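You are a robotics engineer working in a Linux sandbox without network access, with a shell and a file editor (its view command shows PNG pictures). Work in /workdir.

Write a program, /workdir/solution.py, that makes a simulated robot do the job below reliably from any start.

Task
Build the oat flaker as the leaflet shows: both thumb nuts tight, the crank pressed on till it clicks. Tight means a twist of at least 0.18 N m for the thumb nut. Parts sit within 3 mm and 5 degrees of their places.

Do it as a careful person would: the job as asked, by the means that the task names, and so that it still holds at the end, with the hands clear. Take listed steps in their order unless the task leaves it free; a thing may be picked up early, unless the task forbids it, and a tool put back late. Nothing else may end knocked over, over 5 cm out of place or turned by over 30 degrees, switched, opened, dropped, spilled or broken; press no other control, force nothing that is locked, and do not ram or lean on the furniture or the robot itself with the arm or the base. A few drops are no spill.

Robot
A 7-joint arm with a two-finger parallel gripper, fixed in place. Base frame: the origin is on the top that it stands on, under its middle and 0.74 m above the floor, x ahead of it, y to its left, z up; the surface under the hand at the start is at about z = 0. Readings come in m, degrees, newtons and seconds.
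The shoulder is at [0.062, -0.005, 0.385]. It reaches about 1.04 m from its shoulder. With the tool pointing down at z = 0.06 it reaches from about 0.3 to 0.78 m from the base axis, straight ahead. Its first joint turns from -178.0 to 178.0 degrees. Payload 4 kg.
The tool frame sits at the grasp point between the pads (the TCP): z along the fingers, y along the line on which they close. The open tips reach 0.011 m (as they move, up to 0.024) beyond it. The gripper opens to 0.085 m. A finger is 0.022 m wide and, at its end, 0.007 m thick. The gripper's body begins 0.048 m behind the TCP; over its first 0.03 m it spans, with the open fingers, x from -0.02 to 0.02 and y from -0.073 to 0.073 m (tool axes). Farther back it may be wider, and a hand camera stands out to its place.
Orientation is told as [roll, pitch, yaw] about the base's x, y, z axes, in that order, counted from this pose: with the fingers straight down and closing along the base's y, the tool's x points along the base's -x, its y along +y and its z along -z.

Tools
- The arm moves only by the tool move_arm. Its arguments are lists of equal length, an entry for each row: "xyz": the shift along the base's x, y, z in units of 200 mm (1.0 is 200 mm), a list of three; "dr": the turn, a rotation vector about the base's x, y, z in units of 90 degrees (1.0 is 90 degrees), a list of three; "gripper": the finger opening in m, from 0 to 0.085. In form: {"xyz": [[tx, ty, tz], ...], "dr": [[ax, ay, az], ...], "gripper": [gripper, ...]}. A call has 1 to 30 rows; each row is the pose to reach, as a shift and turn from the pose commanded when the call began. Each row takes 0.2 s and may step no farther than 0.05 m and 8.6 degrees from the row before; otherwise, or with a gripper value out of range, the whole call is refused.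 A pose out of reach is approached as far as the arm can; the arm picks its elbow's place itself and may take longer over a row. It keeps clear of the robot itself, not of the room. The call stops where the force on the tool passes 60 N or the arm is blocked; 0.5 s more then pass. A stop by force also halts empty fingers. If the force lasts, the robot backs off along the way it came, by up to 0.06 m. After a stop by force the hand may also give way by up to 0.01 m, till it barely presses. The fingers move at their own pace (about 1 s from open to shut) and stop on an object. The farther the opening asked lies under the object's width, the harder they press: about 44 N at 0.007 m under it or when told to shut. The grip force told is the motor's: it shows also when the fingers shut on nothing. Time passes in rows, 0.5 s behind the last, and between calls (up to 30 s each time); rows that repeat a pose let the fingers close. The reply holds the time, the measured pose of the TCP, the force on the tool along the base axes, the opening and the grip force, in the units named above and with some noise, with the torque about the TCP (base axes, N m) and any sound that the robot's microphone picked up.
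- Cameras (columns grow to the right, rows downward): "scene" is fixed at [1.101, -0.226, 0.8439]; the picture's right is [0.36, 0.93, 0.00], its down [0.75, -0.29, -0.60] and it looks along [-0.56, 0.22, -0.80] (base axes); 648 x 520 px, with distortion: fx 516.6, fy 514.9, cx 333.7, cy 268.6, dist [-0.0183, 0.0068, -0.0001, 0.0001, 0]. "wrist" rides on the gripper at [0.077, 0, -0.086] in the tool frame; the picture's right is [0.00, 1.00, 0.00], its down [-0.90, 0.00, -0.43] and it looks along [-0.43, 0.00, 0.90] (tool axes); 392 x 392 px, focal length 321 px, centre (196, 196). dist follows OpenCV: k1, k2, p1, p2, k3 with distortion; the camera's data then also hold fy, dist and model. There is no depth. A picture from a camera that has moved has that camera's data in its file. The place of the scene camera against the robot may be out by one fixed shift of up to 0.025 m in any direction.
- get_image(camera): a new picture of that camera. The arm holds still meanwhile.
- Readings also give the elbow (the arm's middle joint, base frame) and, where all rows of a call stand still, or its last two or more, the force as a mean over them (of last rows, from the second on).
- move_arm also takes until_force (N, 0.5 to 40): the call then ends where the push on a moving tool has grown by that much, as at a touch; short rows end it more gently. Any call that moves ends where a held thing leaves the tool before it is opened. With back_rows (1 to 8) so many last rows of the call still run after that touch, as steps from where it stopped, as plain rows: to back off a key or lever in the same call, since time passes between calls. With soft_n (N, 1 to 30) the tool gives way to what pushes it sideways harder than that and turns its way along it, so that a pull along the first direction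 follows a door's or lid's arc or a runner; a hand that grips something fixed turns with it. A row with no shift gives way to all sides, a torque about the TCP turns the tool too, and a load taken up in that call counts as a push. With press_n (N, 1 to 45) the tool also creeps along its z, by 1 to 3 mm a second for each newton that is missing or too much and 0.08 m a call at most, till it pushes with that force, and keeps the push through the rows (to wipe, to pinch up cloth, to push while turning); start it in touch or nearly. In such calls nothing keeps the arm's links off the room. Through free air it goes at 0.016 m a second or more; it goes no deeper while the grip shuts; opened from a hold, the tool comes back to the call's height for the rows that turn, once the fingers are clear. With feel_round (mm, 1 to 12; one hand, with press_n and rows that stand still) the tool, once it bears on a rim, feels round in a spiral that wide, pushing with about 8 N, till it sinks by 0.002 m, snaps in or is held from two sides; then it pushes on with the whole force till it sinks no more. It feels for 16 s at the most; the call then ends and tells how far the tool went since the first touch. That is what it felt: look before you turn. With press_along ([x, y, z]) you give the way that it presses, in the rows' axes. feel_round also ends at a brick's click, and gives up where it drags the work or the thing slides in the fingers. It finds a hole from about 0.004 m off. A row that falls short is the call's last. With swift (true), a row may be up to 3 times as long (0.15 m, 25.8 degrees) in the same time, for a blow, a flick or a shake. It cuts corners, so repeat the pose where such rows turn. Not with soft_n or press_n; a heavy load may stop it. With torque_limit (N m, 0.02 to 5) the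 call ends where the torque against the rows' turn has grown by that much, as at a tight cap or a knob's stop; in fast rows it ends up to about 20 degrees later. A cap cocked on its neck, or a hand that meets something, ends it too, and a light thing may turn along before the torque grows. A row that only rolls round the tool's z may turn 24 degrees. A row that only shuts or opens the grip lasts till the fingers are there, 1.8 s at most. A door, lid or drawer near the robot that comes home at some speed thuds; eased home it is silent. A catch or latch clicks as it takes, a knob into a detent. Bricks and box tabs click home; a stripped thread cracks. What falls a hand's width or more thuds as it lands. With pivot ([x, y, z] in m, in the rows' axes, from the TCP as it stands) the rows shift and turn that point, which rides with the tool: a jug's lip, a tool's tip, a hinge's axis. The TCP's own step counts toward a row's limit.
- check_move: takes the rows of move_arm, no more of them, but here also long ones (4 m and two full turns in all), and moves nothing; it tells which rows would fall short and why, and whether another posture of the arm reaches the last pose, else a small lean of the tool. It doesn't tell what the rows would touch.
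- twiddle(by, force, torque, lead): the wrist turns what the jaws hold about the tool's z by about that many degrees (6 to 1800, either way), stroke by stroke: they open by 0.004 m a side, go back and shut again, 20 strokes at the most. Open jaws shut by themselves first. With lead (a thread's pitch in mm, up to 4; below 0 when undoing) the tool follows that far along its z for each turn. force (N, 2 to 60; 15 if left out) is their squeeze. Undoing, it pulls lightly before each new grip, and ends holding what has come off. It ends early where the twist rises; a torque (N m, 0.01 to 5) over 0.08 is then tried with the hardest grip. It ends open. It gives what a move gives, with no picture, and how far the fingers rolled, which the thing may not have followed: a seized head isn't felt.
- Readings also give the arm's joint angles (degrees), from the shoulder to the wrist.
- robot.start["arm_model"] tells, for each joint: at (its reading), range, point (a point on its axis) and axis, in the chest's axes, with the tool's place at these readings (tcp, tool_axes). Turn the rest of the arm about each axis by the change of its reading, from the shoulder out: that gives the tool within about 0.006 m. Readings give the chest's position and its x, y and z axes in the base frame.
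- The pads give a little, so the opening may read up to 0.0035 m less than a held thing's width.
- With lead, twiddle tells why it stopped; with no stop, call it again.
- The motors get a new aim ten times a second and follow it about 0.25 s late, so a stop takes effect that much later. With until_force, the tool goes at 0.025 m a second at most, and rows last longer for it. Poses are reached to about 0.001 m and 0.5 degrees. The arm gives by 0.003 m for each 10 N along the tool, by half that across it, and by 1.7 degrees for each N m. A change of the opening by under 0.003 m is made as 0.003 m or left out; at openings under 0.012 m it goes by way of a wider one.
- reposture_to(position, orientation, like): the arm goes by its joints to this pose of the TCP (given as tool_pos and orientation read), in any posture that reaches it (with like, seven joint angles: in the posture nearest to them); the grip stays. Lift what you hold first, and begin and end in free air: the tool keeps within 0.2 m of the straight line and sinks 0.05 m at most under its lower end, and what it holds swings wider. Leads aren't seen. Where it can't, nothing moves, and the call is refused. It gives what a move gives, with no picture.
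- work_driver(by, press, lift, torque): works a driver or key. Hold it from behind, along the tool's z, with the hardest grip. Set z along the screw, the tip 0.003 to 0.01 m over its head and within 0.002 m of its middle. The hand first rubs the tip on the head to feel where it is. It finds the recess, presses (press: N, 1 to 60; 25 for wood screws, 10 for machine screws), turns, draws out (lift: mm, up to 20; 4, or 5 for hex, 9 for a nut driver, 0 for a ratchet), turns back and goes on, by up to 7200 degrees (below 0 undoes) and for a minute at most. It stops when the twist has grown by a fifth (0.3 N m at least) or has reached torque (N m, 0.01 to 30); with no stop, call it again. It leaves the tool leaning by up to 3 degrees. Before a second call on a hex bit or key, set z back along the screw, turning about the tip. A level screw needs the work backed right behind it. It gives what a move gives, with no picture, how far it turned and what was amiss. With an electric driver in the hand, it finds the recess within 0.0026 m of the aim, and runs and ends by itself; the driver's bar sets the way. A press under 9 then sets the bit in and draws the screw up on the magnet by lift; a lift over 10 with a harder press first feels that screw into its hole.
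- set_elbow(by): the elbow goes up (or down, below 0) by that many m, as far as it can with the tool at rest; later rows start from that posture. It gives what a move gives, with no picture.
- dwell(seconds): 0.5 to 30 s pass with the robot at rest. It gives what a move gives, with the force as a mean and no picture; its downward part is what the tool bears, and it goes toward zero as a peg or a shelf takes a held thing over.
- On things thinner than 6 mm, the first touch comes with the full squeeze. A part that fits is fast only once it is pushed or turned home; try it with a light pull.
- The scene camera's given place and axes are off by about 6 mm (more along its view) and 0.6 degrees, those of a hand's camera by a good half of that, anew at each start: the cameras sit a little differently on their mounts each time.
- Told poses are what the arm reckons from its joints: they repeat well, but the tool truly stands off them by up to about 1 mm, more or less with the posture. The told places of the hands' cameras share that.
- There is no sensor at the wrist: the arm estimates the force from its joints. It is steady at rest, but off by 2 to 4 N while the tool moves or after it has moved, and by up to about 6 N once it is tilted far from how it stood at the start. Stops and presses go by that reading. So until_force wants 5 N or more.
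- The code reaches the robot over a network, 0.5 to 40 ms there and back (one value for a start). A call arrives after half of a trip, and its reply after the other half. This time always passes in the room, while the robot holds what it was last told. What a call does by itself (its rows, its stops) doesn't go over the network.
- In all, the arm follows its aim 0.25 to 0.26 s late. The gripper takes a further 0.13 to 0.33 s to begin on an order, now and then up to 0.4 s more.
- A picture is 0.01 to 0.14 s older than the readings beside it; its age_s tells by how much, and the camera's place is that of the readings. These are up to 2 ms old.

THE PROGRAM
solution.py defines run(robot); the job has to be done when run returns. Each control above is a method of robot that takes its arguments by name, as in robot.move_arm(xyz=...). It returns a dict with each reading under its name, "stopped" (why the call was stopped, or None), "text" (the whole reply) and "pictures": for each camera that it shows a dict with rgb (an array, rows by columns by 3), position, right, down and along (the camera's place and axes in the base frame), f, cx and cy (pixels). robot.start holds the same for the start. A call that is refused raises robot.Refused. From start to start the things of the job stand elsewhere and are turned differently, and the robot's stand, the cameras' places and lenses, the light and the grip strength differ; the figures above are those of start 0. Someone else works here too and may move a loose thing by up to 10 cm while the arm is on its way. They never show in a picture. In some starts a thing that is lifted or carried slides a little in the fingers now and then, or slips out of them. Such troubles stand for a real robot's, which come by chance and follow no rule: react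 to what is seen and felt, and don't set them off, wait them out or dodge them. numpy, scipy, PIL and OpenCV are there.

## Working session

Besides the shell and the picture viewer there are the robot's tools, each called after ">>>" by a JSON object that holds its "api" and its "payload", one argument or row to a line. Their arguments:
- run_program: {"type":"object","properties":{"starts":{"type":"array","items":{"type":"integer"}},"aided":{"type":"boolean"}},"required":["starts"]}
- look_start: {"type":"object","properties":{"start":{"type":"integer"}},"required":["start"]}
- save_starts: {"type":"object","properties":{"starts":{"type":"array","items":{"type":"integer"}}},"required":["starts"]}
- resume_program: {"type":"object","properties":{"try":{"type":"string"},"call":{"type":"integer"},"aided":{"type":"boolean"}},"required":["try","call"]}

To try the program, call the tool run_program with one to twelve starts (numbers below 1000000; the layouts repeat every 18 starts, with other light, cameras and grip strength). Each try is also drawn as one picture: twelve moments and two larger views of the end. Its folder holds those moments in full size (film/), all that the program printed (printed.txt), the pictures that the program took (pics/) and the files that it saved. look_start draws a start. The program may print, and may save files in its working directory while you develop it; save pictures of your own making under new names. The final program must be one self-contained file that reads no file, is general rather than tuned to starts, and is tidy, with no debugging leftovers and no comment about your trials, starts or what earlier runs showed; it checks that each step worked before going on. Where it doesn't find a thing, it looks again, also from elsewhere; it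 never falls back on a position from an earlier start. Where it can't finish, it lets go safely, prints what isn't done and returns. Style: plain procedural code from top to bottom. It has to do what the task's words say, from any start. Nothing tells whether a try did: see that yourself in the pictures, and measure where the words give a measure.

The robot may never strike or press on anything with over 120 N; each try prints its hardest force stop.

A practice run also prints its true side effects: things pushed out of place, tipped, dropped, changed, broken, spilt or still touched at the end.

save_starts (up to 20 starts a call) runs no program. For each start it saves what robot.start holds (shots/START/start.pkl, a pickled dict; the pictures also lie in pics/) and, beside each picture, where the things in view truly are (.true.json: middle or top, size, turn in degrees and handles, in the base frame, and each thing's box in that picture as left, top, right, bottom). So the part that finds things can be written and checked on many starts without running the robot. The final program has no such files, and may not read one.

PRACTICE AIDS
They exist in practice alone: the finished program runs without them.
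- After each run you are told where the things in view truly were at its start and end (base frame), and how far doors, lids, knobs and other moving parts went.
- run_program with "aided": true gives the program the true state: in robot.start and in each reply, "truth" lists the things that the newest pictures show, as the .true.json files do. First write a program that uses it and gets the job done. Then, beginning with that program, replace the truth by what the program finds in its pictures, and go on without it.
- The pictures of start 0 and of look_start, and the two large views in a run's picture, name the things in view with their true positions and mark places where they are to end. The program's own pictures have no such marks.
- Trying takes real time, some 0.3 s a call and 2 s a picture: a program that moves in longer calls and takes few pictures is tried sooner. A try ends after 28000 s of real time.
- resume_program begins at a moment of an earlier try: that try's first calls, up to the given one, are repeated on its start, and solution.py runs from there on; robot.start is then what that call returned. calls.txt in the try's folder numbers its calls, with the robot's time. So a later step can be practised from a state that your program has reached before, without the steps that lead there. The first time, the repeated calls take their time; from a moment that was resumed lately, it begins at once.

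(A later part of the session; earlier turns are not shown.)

View /workdir/runs/029_start72/film.png

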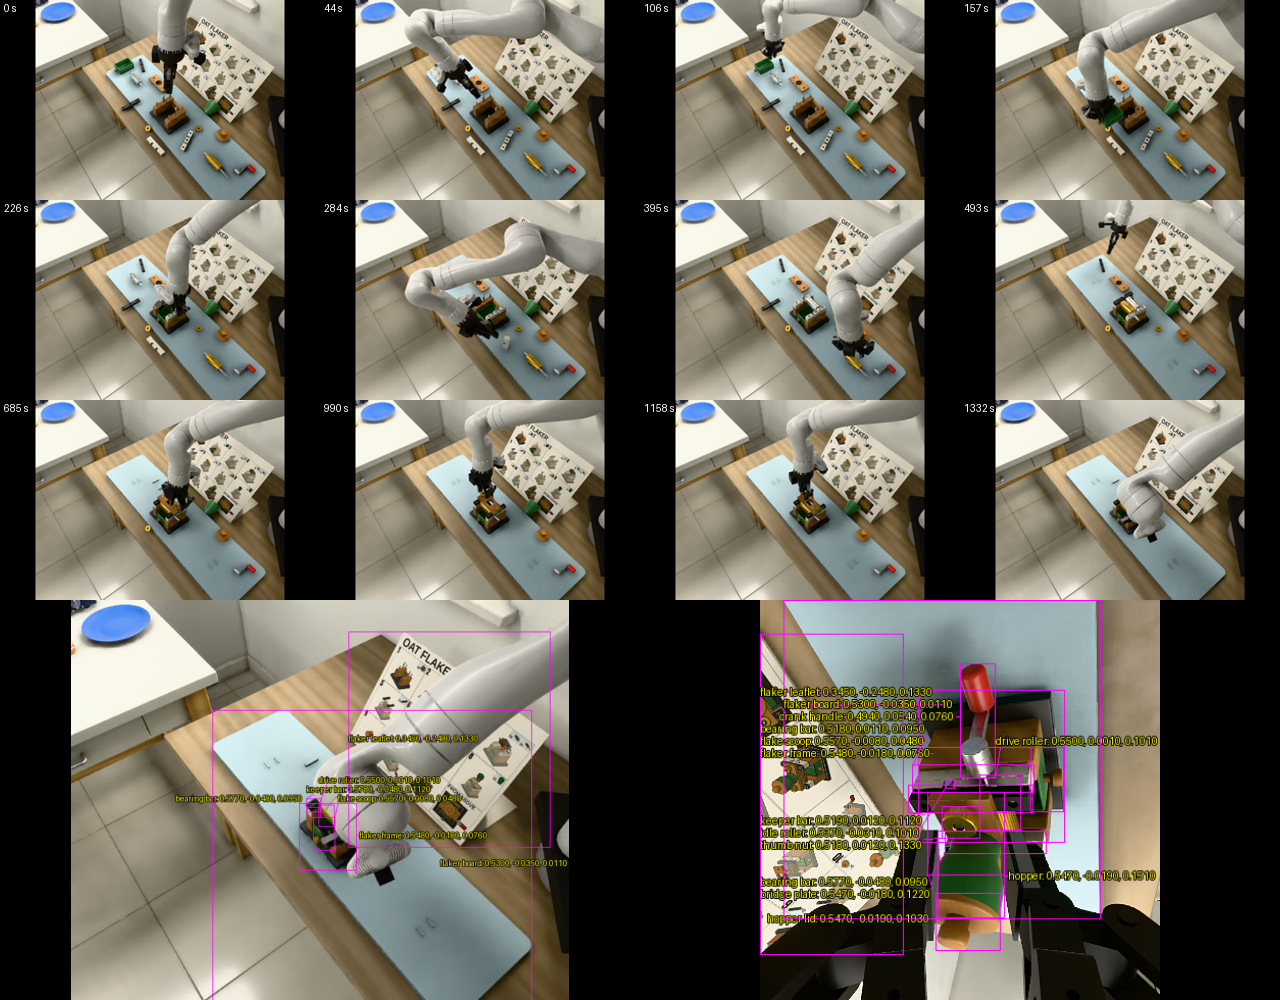

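```bash
cd /workdir && cat build.py && wc -l src/* && cat src/90_main*
```

```text
"""python build.py [--stop NAME] [--resume runs/X/ck_..pkl] [--extra file] [--final]"""
import sys,glob,pickle,zlib,base64,re,os
a=sys.argv[1:]; opt=lambda k: a[a.index(k)+1] if k in a else None
s=''.join(open(f).read() for f in sorted(glob.glob('/workdir/src/*.py')))
if '--final' not in a:
    d=open('/workdir/dev_log.py').read()
    if opt('--stop'): d=d.replace('STOP_AFTER = None','STOP_AFTER = %r'%opt('--stop'))
    if opt('--resume'):
        f=glob.glob(opt('--resume'))[0]; n=int(re.search(r'ck_(\d+)',f).group(1))
        d=d.replace('RESUME = None','RESUME = %r'%base64.b64encode(zlib.compress(pickle.dumps((n,pickle.load(open(f,'rb')))))))
        print('resume',os.path.basename(os.path.dirname(f)),'call',n)
    s+=d
    if opt('--extra'): s+='\n\n'+open(opt('--extra')).read()
compile(s,'solution.py','exec'); open('/workdir/solution.py','w').write(s)
   220 src/10_geometry.py
   183 src/20_parts.py
   283 src/30_arm.py
   195 src/40_camera.py
   145 src/50_fit.py
   294 src/60_search.py
   319 src/70_grips.py
   208 src/80_watching.py
   216 src/85_handling.py
   100 src/86_nudging.py
   109 src/87_fastening.py
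    77 src/90_main.py
  2349 total


# ---------------------------------------------------------------- the job

ORDER = ["scoop", "bearing 1", "bearing 2", "idle roller", "drive roller", "keeper 1", "keeper 2", "bridge",
         "nut 1", "nut 2", "hopper", "lid", "crank"]


def transfer(name, plan):
    """Takes a part to a better place on the board, or into its seat; gives the seat if it was made fast there."""
    kind, stop = KINDS[name], plan["leave"]
    if not take(name, plan):
        STATE["failed"].append(plan["take"]["tool"])
        return None
    if stop["seat"] is None:
        if not set_down(stop):
            STATE["failed"].append(stop["tool"])
            put_aside()
        return None
    home = stop["seat"]["home"]
    if kind != "crank":
        home = home @ inverse(stop["seat"]["T"]) @ stop["part"]
    if not bring_to_seat(stop) or kind == "crank" and not press_on():
        STATE["failed"].append(stop["tool"])
        lost_at_seat = not holding() and gap(stop["tool"], tool())[0] < 0.07
        back_out(stop)
        put_aside()
        locate_frame()
        if not lost_at_seat:
            return None
        fast = kind not in ("nut", "crank")
    elif kind == "nut":
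        fast = screw_down(name, home)
    else:
        let_go(stop["opening"])
        fast = kind != "crank" or STATE["clicked"] or push_home(home)
    put(name, kind, WORLD["frame"]["T"] @ home)
    if not fast:
        locate_frame()
        put(name, kind, WORLD["frame"]["T"] @ home)
    return home if fast else None


def install(name):
    """Gets one part from wherever it lies into its seat."""
    for _ in range(24):
        steady_frame()
        follow_board()
        if not locate(name):
            raise Stuck(f"the {KINDS[name]} was not found")
        home = threaded_on(name)
        if home is not None:
            fast = push_home(home) if name == "crank" else screw_again(name, home)
        else:
            plan = plan_for(name)
            if plan is None:
                drag(name)
                continue
            home = transfer(name, plan)
            fast = home is not None
        if fast and check_seat(name, home):
            return
    raise Stuck(f"the {KINDS[name]} could not be brought into its seat")


def run(robot):
    connect(robot)
    try:
        take_stock()
        for name in ORDER:
            install(name)
        print("The oat flaker is built.")
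    except (Stuck, robot.Refused) as reason:
        print(f"Stopped: {reason}. Not fitted:", ", ".join(name for name in ORDER if name not in STATE["seated"]))
        if STATE["held"]:
            put_aside()
    feel(shifted(tool(), 0.05 * Z), 5 * MM)
```

```bash
cd /workdir && cat src/10_geometry* src/20_parts* src/30_arm*
```

```text
"""Builds the oat flaker as its leaflet shows.

Every part is described by a few convex solids. These serve to fit the part's outline
in the wrist camera's pictures, and to plan grips and paths that touch nothing else.
A pose is a 4 x 4 matrix; lengths are in metres unless they are marked as mm.
"""
import functools
import itertools

import cv2
import numpy as np
from scipy.spatial.transform import Rotation

MM = 0.001
X, Y, Z = np.eye(3)


# ---------------------------------------------------------------- poses

def unit(v):
    v = np.asarray(v, float)
    return v / np.maximum(np.linalg.norm(v, axis=-1, keepdims=True), 1e-12)


def pose(position=(0, 0, 0), rotation=None):
    T = np.eye(4)
    T[:3, 3] = position
    if rotation is not None:
        T[:3, :3] = rotation
    return T


def spin(axis, degrees):
    return Rotation.from_rotvec(unit(axis) * degrees, degrees=True).as_matrix()


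def turn(axis, degrees):
    return pose(rotation=spin(axis, degrees))


def shifted(T, shift):
    return pose(shift) @ T


def inverse(T):
    return pose(-T[:3, 3] @ T[:3, :3], T[:3, :3].T)


def apply(T, points):
    return np.asarray(points) @ T[:3, :3].T + T[:3, 3]


def difference(A, B):
    """The turn (rotation vector, radians) and the shift that lead from pose B to pose A."""
    return np.r_[Rotation.from_matrix(A[:3, :3] @ B[:3, :3].T).as_rotvec(), A[:3, 3] - B[:3, 3]]


def nudged(T, step):
    return pose(T[:3, 3] + step[3:], Rotation.from_rotvec(step[:3]).as_matrix() @ T[:3, :3])


def gap(A, B):
    """Distance and angle (degrees) between two poses."""
    d = difference(A, B)
    return np.linalg.norm(d[3:]), np.degrees(np.linalg.norm(d[:3]))


def angle(a, b):
    return np.degrees(np.arccos(np.clip(unit(a) @ unit(b), -1, 1)))


def aligning(a, b):
    """The smallest rotation that takes direction a to direction b."""
    axis = np.cross(a, b)
    if np.linalg.norm(axis) < 1e-9:
        axis = np.cross(a, X if abs(unit(a)[0]) < 0.9 else Y)
    return spin(axis, angle(a, b))


def heading(degrees):
    return spin(Z, degrees) @ X


# ---------------------------------------------------------------- solids and models

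COLOURS = ["wood", "brass", "green", "red", "white", "steel", "black", "board"]


def solid(ring_a, ring_b, colour="black"):
    """A convex solid between two rings of corners (mm): its faces and its edges."""
    a, b = np.array(ring_a) * MM, np.array(ring_b) * MM
    n = len(a)
    corners = np.vstack([a, b])
    cap = np.cross(a[1] - a[0], a[2] - a[1])
    normals = unit(np.vstack([np.cross(np.roll(a, -1, 0) - a, b - a), cap, cap]))
    anchors = np.vstack([a, a[0], b[0]])
    normals *= np.sign(((anchors - corners.mean(0)) * normals).sum(1))[:, None]
    edges = []
    for i in range(n):
        j = (i + 1) % n
        edges += [(a[i], a[j], normals[i], normals[n]), (b[i], b[j], normals[i], normals[n + 1]),
                  (a[j], b[j], normals[i], normals[j])]
    return {"corners": corners, "normals": normals, "offsets": (normals * anchors).sum(1),
            "edges": edges, "colour": COLOURS.index(colour)}


def box(xs, ys, zs, colour="black"):
    ring = [(xs[0], ys[0]), (xs[1], ys[0]), (xs[1], ys[1]), (xs[0], ys[1])]
    return solid([(x, y, zs[0]) for x, y in ring], [(x, y, zs[1]) for x, y in ring], colour)


def circle(centre, axis, radius, sides=24):
    a = np.arange(sides)[:, None] * 2 * np.pi / sides
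    u = unit(np.cross(axis, X if abs(axis[0]) < 0.9 else Y))
    return np.asarray(centre) + radius * 1.005 * (np.cos(a) * u + np.sin(a) * np.cross(axis, u))


def cone(origin, axis, span, radii, colour="black", sides=24):
    radii = np.broadcast_to(radii, 2)
    return solid(*[circle(origin + axis * s, axis, r, sides) for s, r in zip(span, radii)], colour)


def rounded(xs, ys, z, radius):
    """The corners of a level rectangle with rounded corners."""
    centres = [(xs[1] - radius, ys[1] - radius), (xs[0] + radius, ys[1] - radius),
               (xs[0] + radius, ys[0] + radius), (xs[1] - radius, ys[0] + radius)]
    return np.array([(x, y, z) + radius * heading(90 * k + a)
                     for k, (x, y) in enumerate(centres) for a in (0, 22.5, 45, 67.5, 90)])


def distance(shape, points):
    """How far points in a model's own frame lie outside it (below zero: inside)."""
    depth = points @ shape["normals"].T - shape["offsets"]
    return np.maximum.reduceat(depth, shape["starts"], axis=1).min(1)


def model(solids, rims=(), spacing=2.0 * MM):
    """Joins solids and the rims of their holes (ring, face normal); samples all true edges."""
    corners = np.vstack([s["corners"] for s in solids])
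    middle = (corners.min(0) + corners.max(0)) / 2
    shape = {"solids": solids, "corners": corners, "middle": middle,
             "radius": np.linalg.norm(corners - middle, axis=1).max(),
             "normals": np.vstack([s["normals"] for s in solids]),
             "offsets": np.concatenate([s["offsets"] for s in solids]),
             "starts": np.cumsum([0] + [len(s["normals"]) for s in solids[:-1]])}
    edges = [e + (s["colour"],) for s in solids for e in s["edges"]]
    for ring, normal in rims:
        edges += [(a * MM, b * MM, normal, normal, 0) for a, b in zip(ring, np.roll(ring, -1, 0))]
    rows = []
    for a, b, first, second, colour in edges:
        count = max(1, round(np.linalg.norm(b - a) / spacing + 0.01))
        along = (np.arange(count)[:, None] + 0.5) / count
        rows.append(np.c_[a + along * (b - a), np.tile(np.r_[unit(b - a), first, second, colour], (count, 1))])
    point, tangent, first, second, colour = np.split(np.vstack(rows), [3, 6, 9, 12], axis=1)
    bend = (first * second).sum(1)
    rim, sharp = bend > 0.9999, bend < 0.85

    def inside(a, b):
        return distance(shape, point + 0.2 * MM * (a * first + b * second)) < 0

    beside = inside(1, -1).astype(int) + inside(-1, 1)
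    seam = sharp & ((beside == 2) | ((beside == 1) & ~inside(1, 1)))
    keep = rim | ~(seam | (distance(shape, point) < -0.1 * MM))
    shape.update(point=point[keep], tangent=tangent[keep], first=first[keep], second=second[keep],
                 crease=(sharp | rim)[keep], rim=rim[keep], colour=colour[keep, 0])
    return shape


def joined(shape, other, T):
    """A model with another one fixed to it at a pose."""
    R, normals = T[:3, :3].T, other["normals"] @ T[:3, :3].T
    added = {"normals": normals, "offsets": other["offsets"] + normals @ T[:3, 3],
             "starts": other["starts"] + len(shape["normals"])}
    added.update({key: apply(T, other[key]) for key in ("corners", "point", "skin")})
    added.update({key: other[key] @ R for key in ("tangent", "first", "second")})
    added.update({key: other[key] for key in ("crease", "rim", "colour")})
    whole = {key: np.concatenate([shape[key], added[key]]) for key in added}
    points, areas, colours = other["patches"]
    whole["patches"] = [np.concatenate(both) for both in zip(shape["patches"], (apply(T, points), areas @ R, colours))]
    whole["solids"] = shape["solids"] + [{"corners": apply(T, s["corners"]), "colour": s["colour"]} for s in other["solids"]]
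    whole["middle"] = (whole["corners"].min(0) + whole["corners"].max(0)) / 2
    whole["radius"] = np.linalg.norm(whole["corners"] - whole["middle"], axis=1).max()
    return whole


def patches(shape, count=150):
    """Equal patches of a model's outer faces: their middles, area vectors and colours."""
    rows = []
    for s in shape["solids"]:
        a, b = np.split(s["corners"], 2)
        for i in range(len(a)):
            j = (i + 1) % len(a)
            for corners, face in (((a[i], a[j], b[i]), i), ((b[i], b[j], a[j]), i),
                                  ((a[i], a[j], a.mean(0)), -2), ((b[i], b[j], b.mean(0)), -1)):
                rows.append(np.r_[np.ravel(corners), s["normals"][face], s["colour"]])
    rows = np.array(rows)
    rows = rows[np.lexsort(np.round(rows[:, 9:12], 1).T)]
    area = np.cumsum(np.linalg.norm(np.cross(rows[:, 3:6] - rows[:, :3], rows[:, 6:9] - rows[:, :3]), axis=1)) / 2
    rows = rows[np.searchsorted(area, (np.arange(count) + 0.5) / count * area[-1])]
    u, v = ((np.arange(count)[:, None] + 0.5) * (0.7548777, 0.5698403) % 1).T[..., None]
    u, v = np.where(u + v > 1, 1 - u, u), np.where(u + v > 1, 1 - v, v)
    points = rows[:, :3] * (1 - u - v) + rows[:, 3:6] * u + rows[:, 6:9] * v
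    outer = distance(shape, points + 0.3 * MM * rows[:, 9:12]) > 0
    return points[outer], rows[outer, 9:12] * area[-1] / count, rows[outer, 12].astype(int)


def blocked(shape, points, eye, swell):
    """Which of the points a model, swollen by so much, hides from the eye (all in its frame)."""
    hidden = np.zeros(len(points), bool)
    rays = unit(points - eye)
    towards = shape["middle"] - eye
    near = np.flatnonzero(towards @ towards - (rays @ towards) ** 2 < (shape["radius"] + abs(swell)) ** 2)
    if len(near):
        slope = (eye - points[near]) @ shape["normals"].T
        slope[np.abs(slope) < 1e-12] = 1e-12
        t = (shape["offsets"] + swell - points[near] @ shape["normals"].T) / slope
        enter = np.maximum.reduceat(np.where(slope < 0, t, 0), shape["starts"], axis=1)
        leave = np.minimum.reduceat(np.where(slope > 0, t, 1), shape["starts"], axis=1)
        hidden[near] = (np.maximum(enter, 0) < np.minimum(leave, 1)).any(1)
    return hidden


# ---------------------------------------------------------------- the parts (mm)

ORIGIN = np.zeros(3)
BOARD_TOP = 14 * MM


def holes(axis, height, places):
    """The rims, on both faces, of upright holes at (place along the axis, radius)."""
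    return [(circle(axis * at + Z * z, Z, r), Z * side) for at, r in places for z, side in ((0, -1), (height, 1))]


def frame_model():
    solids = [box((-70, 70), (-60, 60), (0, 15.3), "black"), box((-31.2, 31.2), (38.2, 50), (15.3, 60.4), "wood")]
    for side in (-1, 1):
        solids.append(box(sorted((side * 31.2, side * 52.8)), (-49.8, 49.8), (15.3, 71.2), "wood"))
        for y, radius, top in ((-36, 2.9, 101.8), (0, 3.9, 124), (36, 2.9, 101.8)):
            foot = np.array([side * 42, y, 0])
            solids += [cone(foot, Z, (71.2, top - 1), radius, "steel", 16),
                       cone(foot, Z, (top - 1, top), (radius, radius - 1), "steel", 16)]
    return model(solids, spacing=3 * MM)


def scoop_model():
    xs, ys = (-29, 29), (-42.8, 42.8)
    return model([solid(rounded(xs, ys, 0, 4), rounded(xs, ys, 36, 4), "green"),
                  cone(Z * 20, -Y, (42.8, 52), 3.8, "wood"), cone(Z * 20, -Y, (52, 59.7), 7.9, "wood")],
                 [(rounded((-26.6, 26.6), (-40.4, 40.4), 36, 2), Z)])


def bearing_model():
    blocks = [box((-8, 8), ys, (12.5, 21), "white") for ys in ((-48, -20), (-11, 11), (20, 48))]
    return model([box((-8, 8), (-48, 48), (0, 12.5), "white")] + blocks,
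                 holes(Y, 21, ((-36, 3.5), (0, 4.5), (36, 3.5))))


def roller_model(colour, end):
    return model([cone(ORIGIN, X, (-32, 32), 15, colour), cone(ORIGIN, X, (-51.7, -32), 3.9, "steel", 16),
                  cone(ORIGIN, X, (32, end), 3.9, "steel", 16)])


def lathe_model(colour, sections, rims=()):
    return model([cone(ORIGIN, Z, span, radii, colour, 36) for span, radii in sections],
                 [(circle(Z * z, Z, r, 36), Z * side) for z, r, side in rims])


MODELS = {
    "frame": frame_model(),
    "scoop": scoop_model(),
    "bearing": bearing_model(),
    "idle roller": roller_model("steel", 51.7),
    "drive roller": roller_model("brass", 77.5),
    "keeper": model([box((-8, 8), (-48, 48), (0, 12), "black")], holes(Y, 12, ((-36, 3.5), (0, 4.5), (36, 3.5)))),
    "bridge": model([box((-56, 56), (-24, 24), (0, 8), "wood")], holes(X, 8, ((-42, 4.6), (0, 15.7), (42, 4.6)))),
    "nut": lathe_model("brass", (((0, 4), 8), ((4, 13.8), 12.7)), ((0, 4.6, -1), (13.8, 4.6, 1))),
    "hopper": lathe_model("green", (((0, 7), 14.7), ((7, 21), 20.5), ((21, 42.5), (20.5, 29)), ((42.5, 66), 29)),
                          ((66, 25.9, 1),)),
    "lid": lathe_model("wood", (((0, 6), (23.5, 25)), ((6, 11), 29.3), ((11, 19), 8.1), ((19, 29.6), 10.8),
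                                ((29.6, 31), (10.8, 9.4)))),
    "crank": model([cone(ORIGIN, X, (0, 22.2), 10, "steel"), box((16.7, 20.7), (-5.9, 5.9), (-52, 0), "steel")]
                   + [cone(-Z * 50, X, span, radii, "red") for span, radii in
                      (((20.7, 22.6), (7.8, 9.65)), ((22.6, 50.8), 9.65), ((50.8, 52.7), (9.65, 7.8)))],
                   [(circle(ORIGIN, X, 4.4), -X)]),
    "board": model([solid(*[rounded((-430, 430), (-120, 120), z, 20) for z in (0, 14)], "board")], spacing=10 * MM),
    "leaflet": model([solid(*[[(x, 0, 0), (x, 134, 265), (x, 140, 265), (x, 193, 0)] for x in (-210, 210)], "white")],
                     spacing=10 * MM),
    "table": model([box((-2000, 2000), (-2000, 2000), (-300, 0))], spacing=1),
    "stand": model([box((-115, 115), (-135, 220), (0, 103)), cone(X * 60, Z, (103, 440), 55, sides=12),
                    cone(np.array([-75, 160, 0]), Z, (103, 900), 50, sides=12)], spacing=1),
    "rest": model([box((-45, 45), (-18, 18), (0, 8))], spacing=1),
    "cradle": model([box((-12, 12), (-18, 18), (0, 4))], spacing=1),
    "room": model([box(sorted((side * near, side * 1500)), (-700, 700), (0, high))
                   for side in (-1, 1) for near, high in ((565, 125), (800, 500))], spacing=1),
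    "unknown": model([box((-520, 520), (-420, 420), (0, 275))], spacing=1),
}
ROUND = ("nut", "hopper", "lid")
KINDS = {name: name.rstrip(" 12") for name in (
    "frame", "scoop", "hopper", "crank", "drive roller", "bridge", "lid", "nut 1", "nut 2", "keeper 1", "keeper 2",
    "bearing 1", "bearing 2", "idle roller")}

FLOOR = ("table", "board")
WORLD = {}


def put(name, kind, T):
    WORLD[name] = {"kind": kind, "T": T}


def shape_of(name):
    return MODELS[WORLD[name]["kind"]]


def middle_of(name):
    return apply(WORLD[name]["T"], shape_of(name)["middle"])


def off_board(point):
    """How far a point lies beyond the board's edge, seen from above (below zero: within it)."""
    return (np.abs(apply(inverse(WORLD["board"]["T"]), point)[:2]) - (0.43, 0.12)).max()


def surface(solids, spacing):
    """Points spread over the faces of solids."""
    def between(a, b):
        count = int(np.ceil(np.linalg.norm(b - a, axis=-1).max() / spacing)) + 1
        return np.linspace(a, b, count)

    points = []
    for s in solids:
        a, b = np.split(s["corners"], 2)
        for i in range(len(a)):
            j = (i + 1) % len(a)
            edge = between(np.array([a[i], b[i]]), np.array([a[j], b[j]]))
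            points.append(between(edge[:, 0], edge[:, 1]).reshape(-1, 3))
            points += [between(edge[:, k], ring.mean(0) + 0 * edge[:, k]).reshape(-1, 3) for k, ring in enumerate((a, b))]
    points = np.vstack(points)
    _, first = np.unique(np.round(points / spacing), axis=0, return_index=True)
    return np.vstack([points[first]] + [s["corners"] for s in solids if len(s["corners"]) <= 16])


def clearance(points, skip=(), limit=0.03):
< truncated lines 343-373 >
...:
    """The hand at an opening: its fingers as a model, and fine and coarse points on all of it."""
    key = round(opening / MM)
    if key not in HAND_SHAPES:
        half, tip = key / 2, tip_reach(key * MM) / MM
        pads, links = [], []
        for side in (-1, 1):
            pads += [box((-11, 11), sorted((side * half, side * (half + 7.5))), (tip - 37.5, tip)),
                     box((-8, 8), sorted((side * (half + 7.5), side * (half + 13.5))), (tip - 37.5, tip - 6))]
            outline = np.float32([(half + 1, tip - 38), (half + 14, tip - 36), (half + 32, tip - 42),
                                  (63 + 0.2 * half, -62 - 0.6 * half), (60, -98), (8, -98)])
            outline = cv2.convexHull(outline)[:, 0].astype(float)
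            links.append(solid(*[[(x, side * y, z) for y, z in outline] for x in (-19.5, 19.5)]))
        palm = [(-22, -48), (22, -48), (43, -80), (43, -100), (-43, -100), (-43, -80)]
        links.append(solid(*[[(x, y, z) for y, z in palm] for x in (-19.5, 19.5)]))
        body = [cone(ORIGIN, Z, (-280, -95), 40, sides=16), box((-57, -30), (-15, 15), (-124, -83)),
                box((35, 99), (-16, 16), (-125, -80)), box((35, 81), (-48, 48), (-170, -134))]
        HAND_SHAPES[key] = {
            "model": model(pads + links, spacing=1), "whole": model(pads + links + body, spacing=1),
            "fine": np.vstack([surface(pads, 3 * MM), surface(links, 6 * MM), surface(body, 12 * MM)]),
            "coarse": np.vstack([surface(pads, 9 * MM), surface(links + body, 18 * MM)])}
    return HAND_SHAPES[key]


for part_shape in MODELS.values():
    part_shape["patches"] = patches(part_shape, 150 if part_shape["radius"] < 0.08 else 400)
    if part_shape["radius"] < 0.15:
        part_shape["skin"] = surface(part_shape["solids"], 5 * MM)
scoop_skin = MODELS["scoop"]["skin"]
MODELS["scoop"]["skin"] = scoop_skin[(np.abs(scoop_skin[:, :2]) > (0.026, 0.04)).any(1) | (scoop_skin[:, 2] < MM)]
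BARE_FRAME = MODELS["frame"]


# ---------------------------------------------------------------- the arm

STATE = {}
TOOL_DOWN = np.diag([-1.0, 1.0, -1.0])
JOINT_MARGIN = np.radians([8, 6, 8, 3, 8, 6, 14])


def forward(q):
    """Tool poses, joint points and joint axes for rows of joint angles."""
    arm = STATE["arm"]
    R, t = np.tile(np.eye(3), (len(q), 1, 1)), np.zeros((len(q), 3))
    points, axes = [], []
    for j in range(7):
        points.append(R @ arm["point"][j] + t)
        axes.append(R @ arm["axis"][j])
        R = R @ Rotation.from_rotvec((q[:, j] - arm["at"][j])[:, None] * arm["axis"][j]).as_matrix()
        t = points[-1] - R @ arm["point"][j]
    T = np.tile(np.eye(4), (len(q), 1, 1))
    T[:, :3, :3], T[:, :3, 3] = R @ arm["tool"][:3, :3], R @ arm["tool"][:3, 3] + t
    return T, np.stack(points, 1), np.stack(axes, 1)


def rough_postures(tools):
    """Joint angles, with the elbow up, that come close to the tool poses."""
    home, points, _ = (a[0] for a in forward(np.zeros((1, 7))))
    upper, fore = points[3, 2] - points[1, 2], points[5, 2] - points[3, 2]
    wrist = tools[:, :3, 3] - (home[2, 3] - points[5, 2]) * tools[:, :3, 2] - points[1] * (1, 0, 1)
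    out = np.hypot(wrist[:, 0], wrist[:, 1])
    bend = np.arccos(np.clip(((wrist ** 2).sum(1) - upper ** 2 - fore ** 2) / (2 * upper * fore), -0.99, 0.995))
    q = np.zeros((len(tools), 7))
    q[:, 0], q[:, 3] = np.arctan2(wrist[:, 1], wrist[:, 0]), bend
    q[:, 1] = np.arctan2(out, wrist[:, 2]) - np.arctan2(fore * np.sin(bend), upper + fore * np.cos(bend))
    forearm = Rotation.from_euler("ZY", np.c_[q[:, 0], q[:, 1] + bend]).as_matrix()
    M = forearm.transpose(0, 2, 1) @ tools[:, :3, :3] @ home[:3, :3].T
    ahead, aside = M[:, 0, 2], M[:, 1, 2]
    side = np.where(ahead < -0.25 * np.abs(aside), -1, 1)
    q[:, 4] = -np.where(np.abs(aside) < 0.2, np.arctan(ahead * aside / (ahead ** 2 + 0.05)),
                        np.arctan2(side * aside, side * ahead))
    q[:, 5] = np.arctan2(ahead * np.cos(q[:, 4]) - aside * np.sin(q[:, 4]), M[:, 2, 2])
    rest = Rotation.from_euler("ZY", np.c_[-q[:, 4], q[:, 5]]).as_matrix().transpose(0, 2, 1) @ M
    q[:, 6] = -np.arctan2(rest[:, 1, 0], rest[:, 0, 0])
    return q


def within_range(q):
    """Which postures keep well off the joints' limits, with the elbow up and bent."""
    low, high = STATE["arm"]["range"].T
    return ((q > low + JOINT_MARGIN) & (q < high - JOINT_MARGIN)).all(1) & (np.abs(q[:, 2]) < 0.7) & (q[:, 3] > 0.28)


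def postures(tools, like=None):
    """Joint angles for tool poses, near to given ones if any, and whether each lies well within the arm's range."""
    tools = np.reshape(tools, (-1, 4, 4))
    q = rough_postures(tools) if like is None else np.tile(like, (len(tools), 1))
    for _ in range(5 if like is None else 8):
        T, points, axes = forward(q)
        error = np.c_[tools[:, :3, 3] - T[:, :3, 3],
                      0.3 * Rotation.from_matrix(tools[:, :3, :3] @ T[:, :3, :3].transpose(0, 2, 1)).as_rotvec()]
        J = np.concatenate([np.cross(axes, T[:, None, :3, 3] - points), 0.3 * axes], 2)
        step = (J @ np.linalg.solve(J.transpose(0, 2, 1) @ J + 1e-5 * np.eye(6), error[..., None]))[..., 0]
        q += step / np.maximum(1, np.abs(step).max(1, keepdims=True) / 0.3)
    return q, (np.linalg.norm(error, axis=1) < 1.5 * MM) & within_range(q)


def connect(robot):
    start, arm = robot.start, robot.start["arm_model"]
    chest = pose(start["chest position"], np.array(start["chest axes"]).T)
    STATE.clear()
    STATE["arm"] = {"at": np.radians(arm["at"]), "range": np.radians(arm["range"]),
                    "point": apply(chest, arm["point"]), "axis": unit(np.array(arm["axis"]) @ chest[:3, :3].T),
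                    "tool": chest @ pose(arm["tcp"], Rotation.from_matrix(np.array(arm["tool_axes"]).T).as_matrix())}
    STATE.update(robot=robot, opening=0.085, held=None, seated={}, lost={}, failed=[], clicked=False, stops=0)
    STATE["frame lifts"] = STATE["stops at survey"] = 0
    note(start)
    MODELS["frame"] = BARE_FRAME
    WORLD.clear()
    put("table", "table", pose())
    put("stand", "stand", pose())


def tool():
    reply = STATE["reply"]
    return pose(reply["tool_pos"], Rotation.from_euler("xyz", reply["orientation"], degrees=True).as_matrix() @ TOOL_DOWN)


def joints():
    return np.radians(STATE["reply"]["joint angles"])


def width():
    return STATE["reply"]["width"]


def force():
    return np.array(STATE["reply"].get("mean force", STATE["reply"]["contact_force"]))


def note(reply, told=None):
    """Keeps a reply, and the pose from which the next rows count; False if the call was stopped."""
    STATE["reply"] = reply
    STATE["clicked"] |= any(word in str(reply.get("heard")) for word in ("snap", "click"))
    followed = told is not None and not reply.get("stopped")
    if followed:
        off, turned = gap(told, tool())
        followed = off < 1.2 * MM + 0.3 * MM * max(0, np.linalg.norm(force()) - 3) and turned < 1
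    STATE["aim"] = told if followed else tool()
    return not reply.get("stopped")


def move(goal, opening=None, step=0.03, rest=0, **options):
    """Moves the tool along a straight line; False if the move was stopped or fell short."""
    if opening is not None:
        STATE["opening"] = float(np.clip(opening, 0, 0.085))
    while True:
        start = STATE["aim"]
        way = difference(goal, start)
        count = max(1, int(np.ceil(max(np.linalg.norm(way[3:]) / step, np.degrees(np.linalg.norm(way[:3])) / 7))))
        shares = np.arange(1, min(count, 30 - rest) + 1) / count
        rows = np.r_[shares, [shares[-1]] * rest][:, None] * way
        reply = STATE["robot"].move_arm(xyz=(rows[:, 3:] / 0.2).tolist(), dr=(np.degrees(rows[:, :3]) / 90).tolist(),
                                        gripper=[STATE["opening"]] * len(rows), **options)
        end = nudged(start, rows[-1])
        if not note(reply, None if "press_n" in options else end) or gap(end, tool())[0] > 0.015:
            return False
        if shares[-1] == 1:
            return True


def fingers(opening):
    return move(STATE["aim"], opening)


def settle(goal):
    """Moves through free air, and corrects once if the reading stays off the goal."""
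    if not move(goal):
        return False
    off, turned = gap(goal, tool())
    if off < 0.6 * MM and turned < 0.35:
        return True
    STATE["aim"] = tool()
    return move(goal)


def carried(tools, opening, detail="coarse"):
    """Points on the hand, and on what it holds, at each of the tool poses."""
    points = hand_shape(opening)[detail]
    if STATE["held"]:
        points = np.vstack([points, apply(STATE["held"]["grip"], MODELS[STATE["held"]["kind"]]["skin"])])
    tools = np.reshape(tools, (-1, 4, 4))
    return points @ tools[:, :3, :3].transpose(0, 2, 1) + tools[:, None, :3, 3]


def links_clear(q):
    """Whether the forearm and the wrist keep off the things on the table."""
    points = forward(np.atleast_2d(q))[1]
    bones = np.linspace(points[:, 3], points[:, 5], 7)
    return clearance(bones, ("stand",), 0.07) > 0.06 and clearance(points[:, 5], (), 0.07) > 0.06


def line(a, b, step=0.012):
    way = difference(b, a)
    count = int(np.ceil(max(np.linalg.norm(way[3:]), 0.15 * np.linalg.norm(way[:3])) / step)) + 1
    return np.array([nudged(a, s * way) for s in np.linspace(0, 1, max(count, 2))])


def line_reachable(tools, q):
    """Whether the arm can follow the tool poses from a posture at the first of them."""
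    q, ok = postures(tools, q)
    return ok.all() and links_clear(q)


def knots_between(q, q_goal, pieces):
    """Postures that lead from one to another in so many pieces, bent so that the tool keeps to its straight line."""
    knots = np.linspace(q, q_goal, pieces + 1)
    wanted = np.linspace(*forward(knots[[0, -1]])[0][:, :3, 3], pieces + 1)
    for _ in range(5 * (pieces > 1)):
        T, points, axes = forward(knots)
        J = np.cross(axes, T[:, None, :3, 3] - points)[:, [0, 1, 3]]
        step = J @ np.linalg.solve(J.transpose(0, 2, 1) @ J + 2e-3 * np.eye(3), (wanted - T[:, :3, 3])[..., None])
        knots[:, [0, 1, 3]] += step[..., 0]
    return knots


def leg(start, q, goal, q_goal, opening):
    """A free way between two poses and their postures, straight or by the joints, as steps. None if there is none."""
    margin = min(0.014, min(clearance(carried(T, opening), limit=0.016) for T in (start, goal)) - 1.5 * MM)
    if np.abs(q_goal - q).max() < 0.7 and np.abs(q_goal - postures(goal, q)[0]).max() < 0.25:
        tools = line(start, goal)
        if line_reachable(tools, q) and clearance(carried(tools, opening), limit=0.015) > margin:
            return [{"goal": goal, "q": q_goal, "straight": True}]
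    for pieces in (1, 2, 3, 5):
        knots = knots_between(q, q_goal, pieces)
        path = np.concatenate([np.linspace(a, b, int(np.abs(b - a).max() / 0.04) + 3) for a, b in zip(knots, knots[1:])])
        tools = forward(path)[0]
        swing = np.linalg.norm(tools[:, None, :3, 3] - np.linspace(start, goal, 40)[:, :3, 3], axis=2).min(1).max()
        if swing > (0.045 if STATE["held"] else 0.09) or np.abs(np.diff(knots, axis=0)).max() > 2.4:
            continue
        if (within_range(knots[1:-1]).all() and links_clear(path)
                and clearance(carried(tools, opening), limit=0.02) > max(margin, 0.012)):
            goals = [*forward(knots)[0][1:-1], goal]
            return [{"goal": T, "q": knot, "straight": False} for T, knot in zip(goals, knots[1:])]
        break
    return None


def route(goal, opening):
    """Steps that lead to the goal, over the things between if need be. None if there is no way."""
    q_goal, ok = postures(goal)
    ends = (tool(), joints()), (goal, q_goal[0])
    detours = [(rise, back) for rise in (0, 0.03, 0.06, 0.1, 0.15, 0.2, 0.27) for back in (0, 0.06)]

    @functools.cache
    def beside(end, rise, back):
        """A pose off the start (0) or the goal (1), its posture, and the steps from or to that end."""
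        T, q = ends[end]
        if not rise + back:
            return T, q, []
        off = shifted(T, rise * Z - back * T[:3, 2])
        for like in (q, None):
            (q_off,), (fits,) = postures(off, like)
            steps = fits and leg(*((off, q_off, T, q) if end else (T, q, off, q_off)), opening)
            if steps:
                return off, q_off, steps
        return None

    def cost(pair):
        summit = max(T[2, 3] + rise - back * T[2, 2] for (T, _), (rise, back) in zip(ends, pair))
        return summit + 0.3 * np.sum(pair) + 0.02 * np.count_nonzero(np.sum(pair, 1)) + 0.1 * np.sum(pair, 0)[1]

    pairs = sorted(itertools.product(detours, repeat=2), key=cost)
    for arch, (first, last) in itertools.product((0, 0.12, 0.25), pairs) if ok[0] else ():
        if not (beside(0, *first) and beside(1, *last)):
            continue
        (here, q, steps), (there, q_there, closing) = beside(0, *first), beside(1, *last)
        if arch:
            halfway = knots_between(q, q_there, 2)[1]
            top = shifted(forward(halfway[None])[0][0], arch * Z)
            (q_top,), (fits,) = postures(top, halfway)
            upward = fits and leg(here, q, top, q_top, opening)
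            if not upward:
                continue
            here, q, steps = top, q_top, steps + upward
        across = leg(here, q, there, q_there, opening)
        if across:
            return steps + across + closing
    return None


def swing_to(goal, q, halvings=3):
    """Goes to a pose by the joints; in shorter pieces of the same way if the arm won't take it in one."""
    robot = STATE["robot"]
    angles = Rotation.from_matrix(goal[:3, :3] @ TOOL_DOWN).as_euler("xyz", degrees=True)
    try:
        return note(robot.reposture_to(position=goal[:3, 3].tolist(), orientation=angles.tolist(), like=np.degrees(q).tolist()))
    except robot.Refused:
        if not halvings:
            return move(goal)
    halfway = (joints() + q) / 2
    return swing_to(forward(halfway[None])[0][0], halfway, halvings - 1) and swing_to(goal, q, halvings - 1)


def travel(goal, opening=None):
    """Takes the hand through free air to a pose; False if there is no way or it was stopped."""
    if opening is not None and abs(opening - STATE["opening"]) > MM:
        if clearance(carried(tool(), opening)) < 4 * MM:
            move(tool() @ pose(-0.04 * Z))
        fingers(opening)
    for _ in range(3):
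        steps = route(goal, width())
        if steps is None:
            return False
        for step in steps:
            went = move(step["goal"]) if step["straight"] else swing_to(step["goal"], step["q"])
            if STATE["reply"].get("stopped"):
                STATE["stops"] += 1
                return False
            if not went or step is not steps[-1] and np.abs(joints() - step["q"]).max() > 0.3:
                break
        if gap(goal, tool())[0] < 4 * MM and gap(goal, tool())[1] < 2:
            return True
    return False
```

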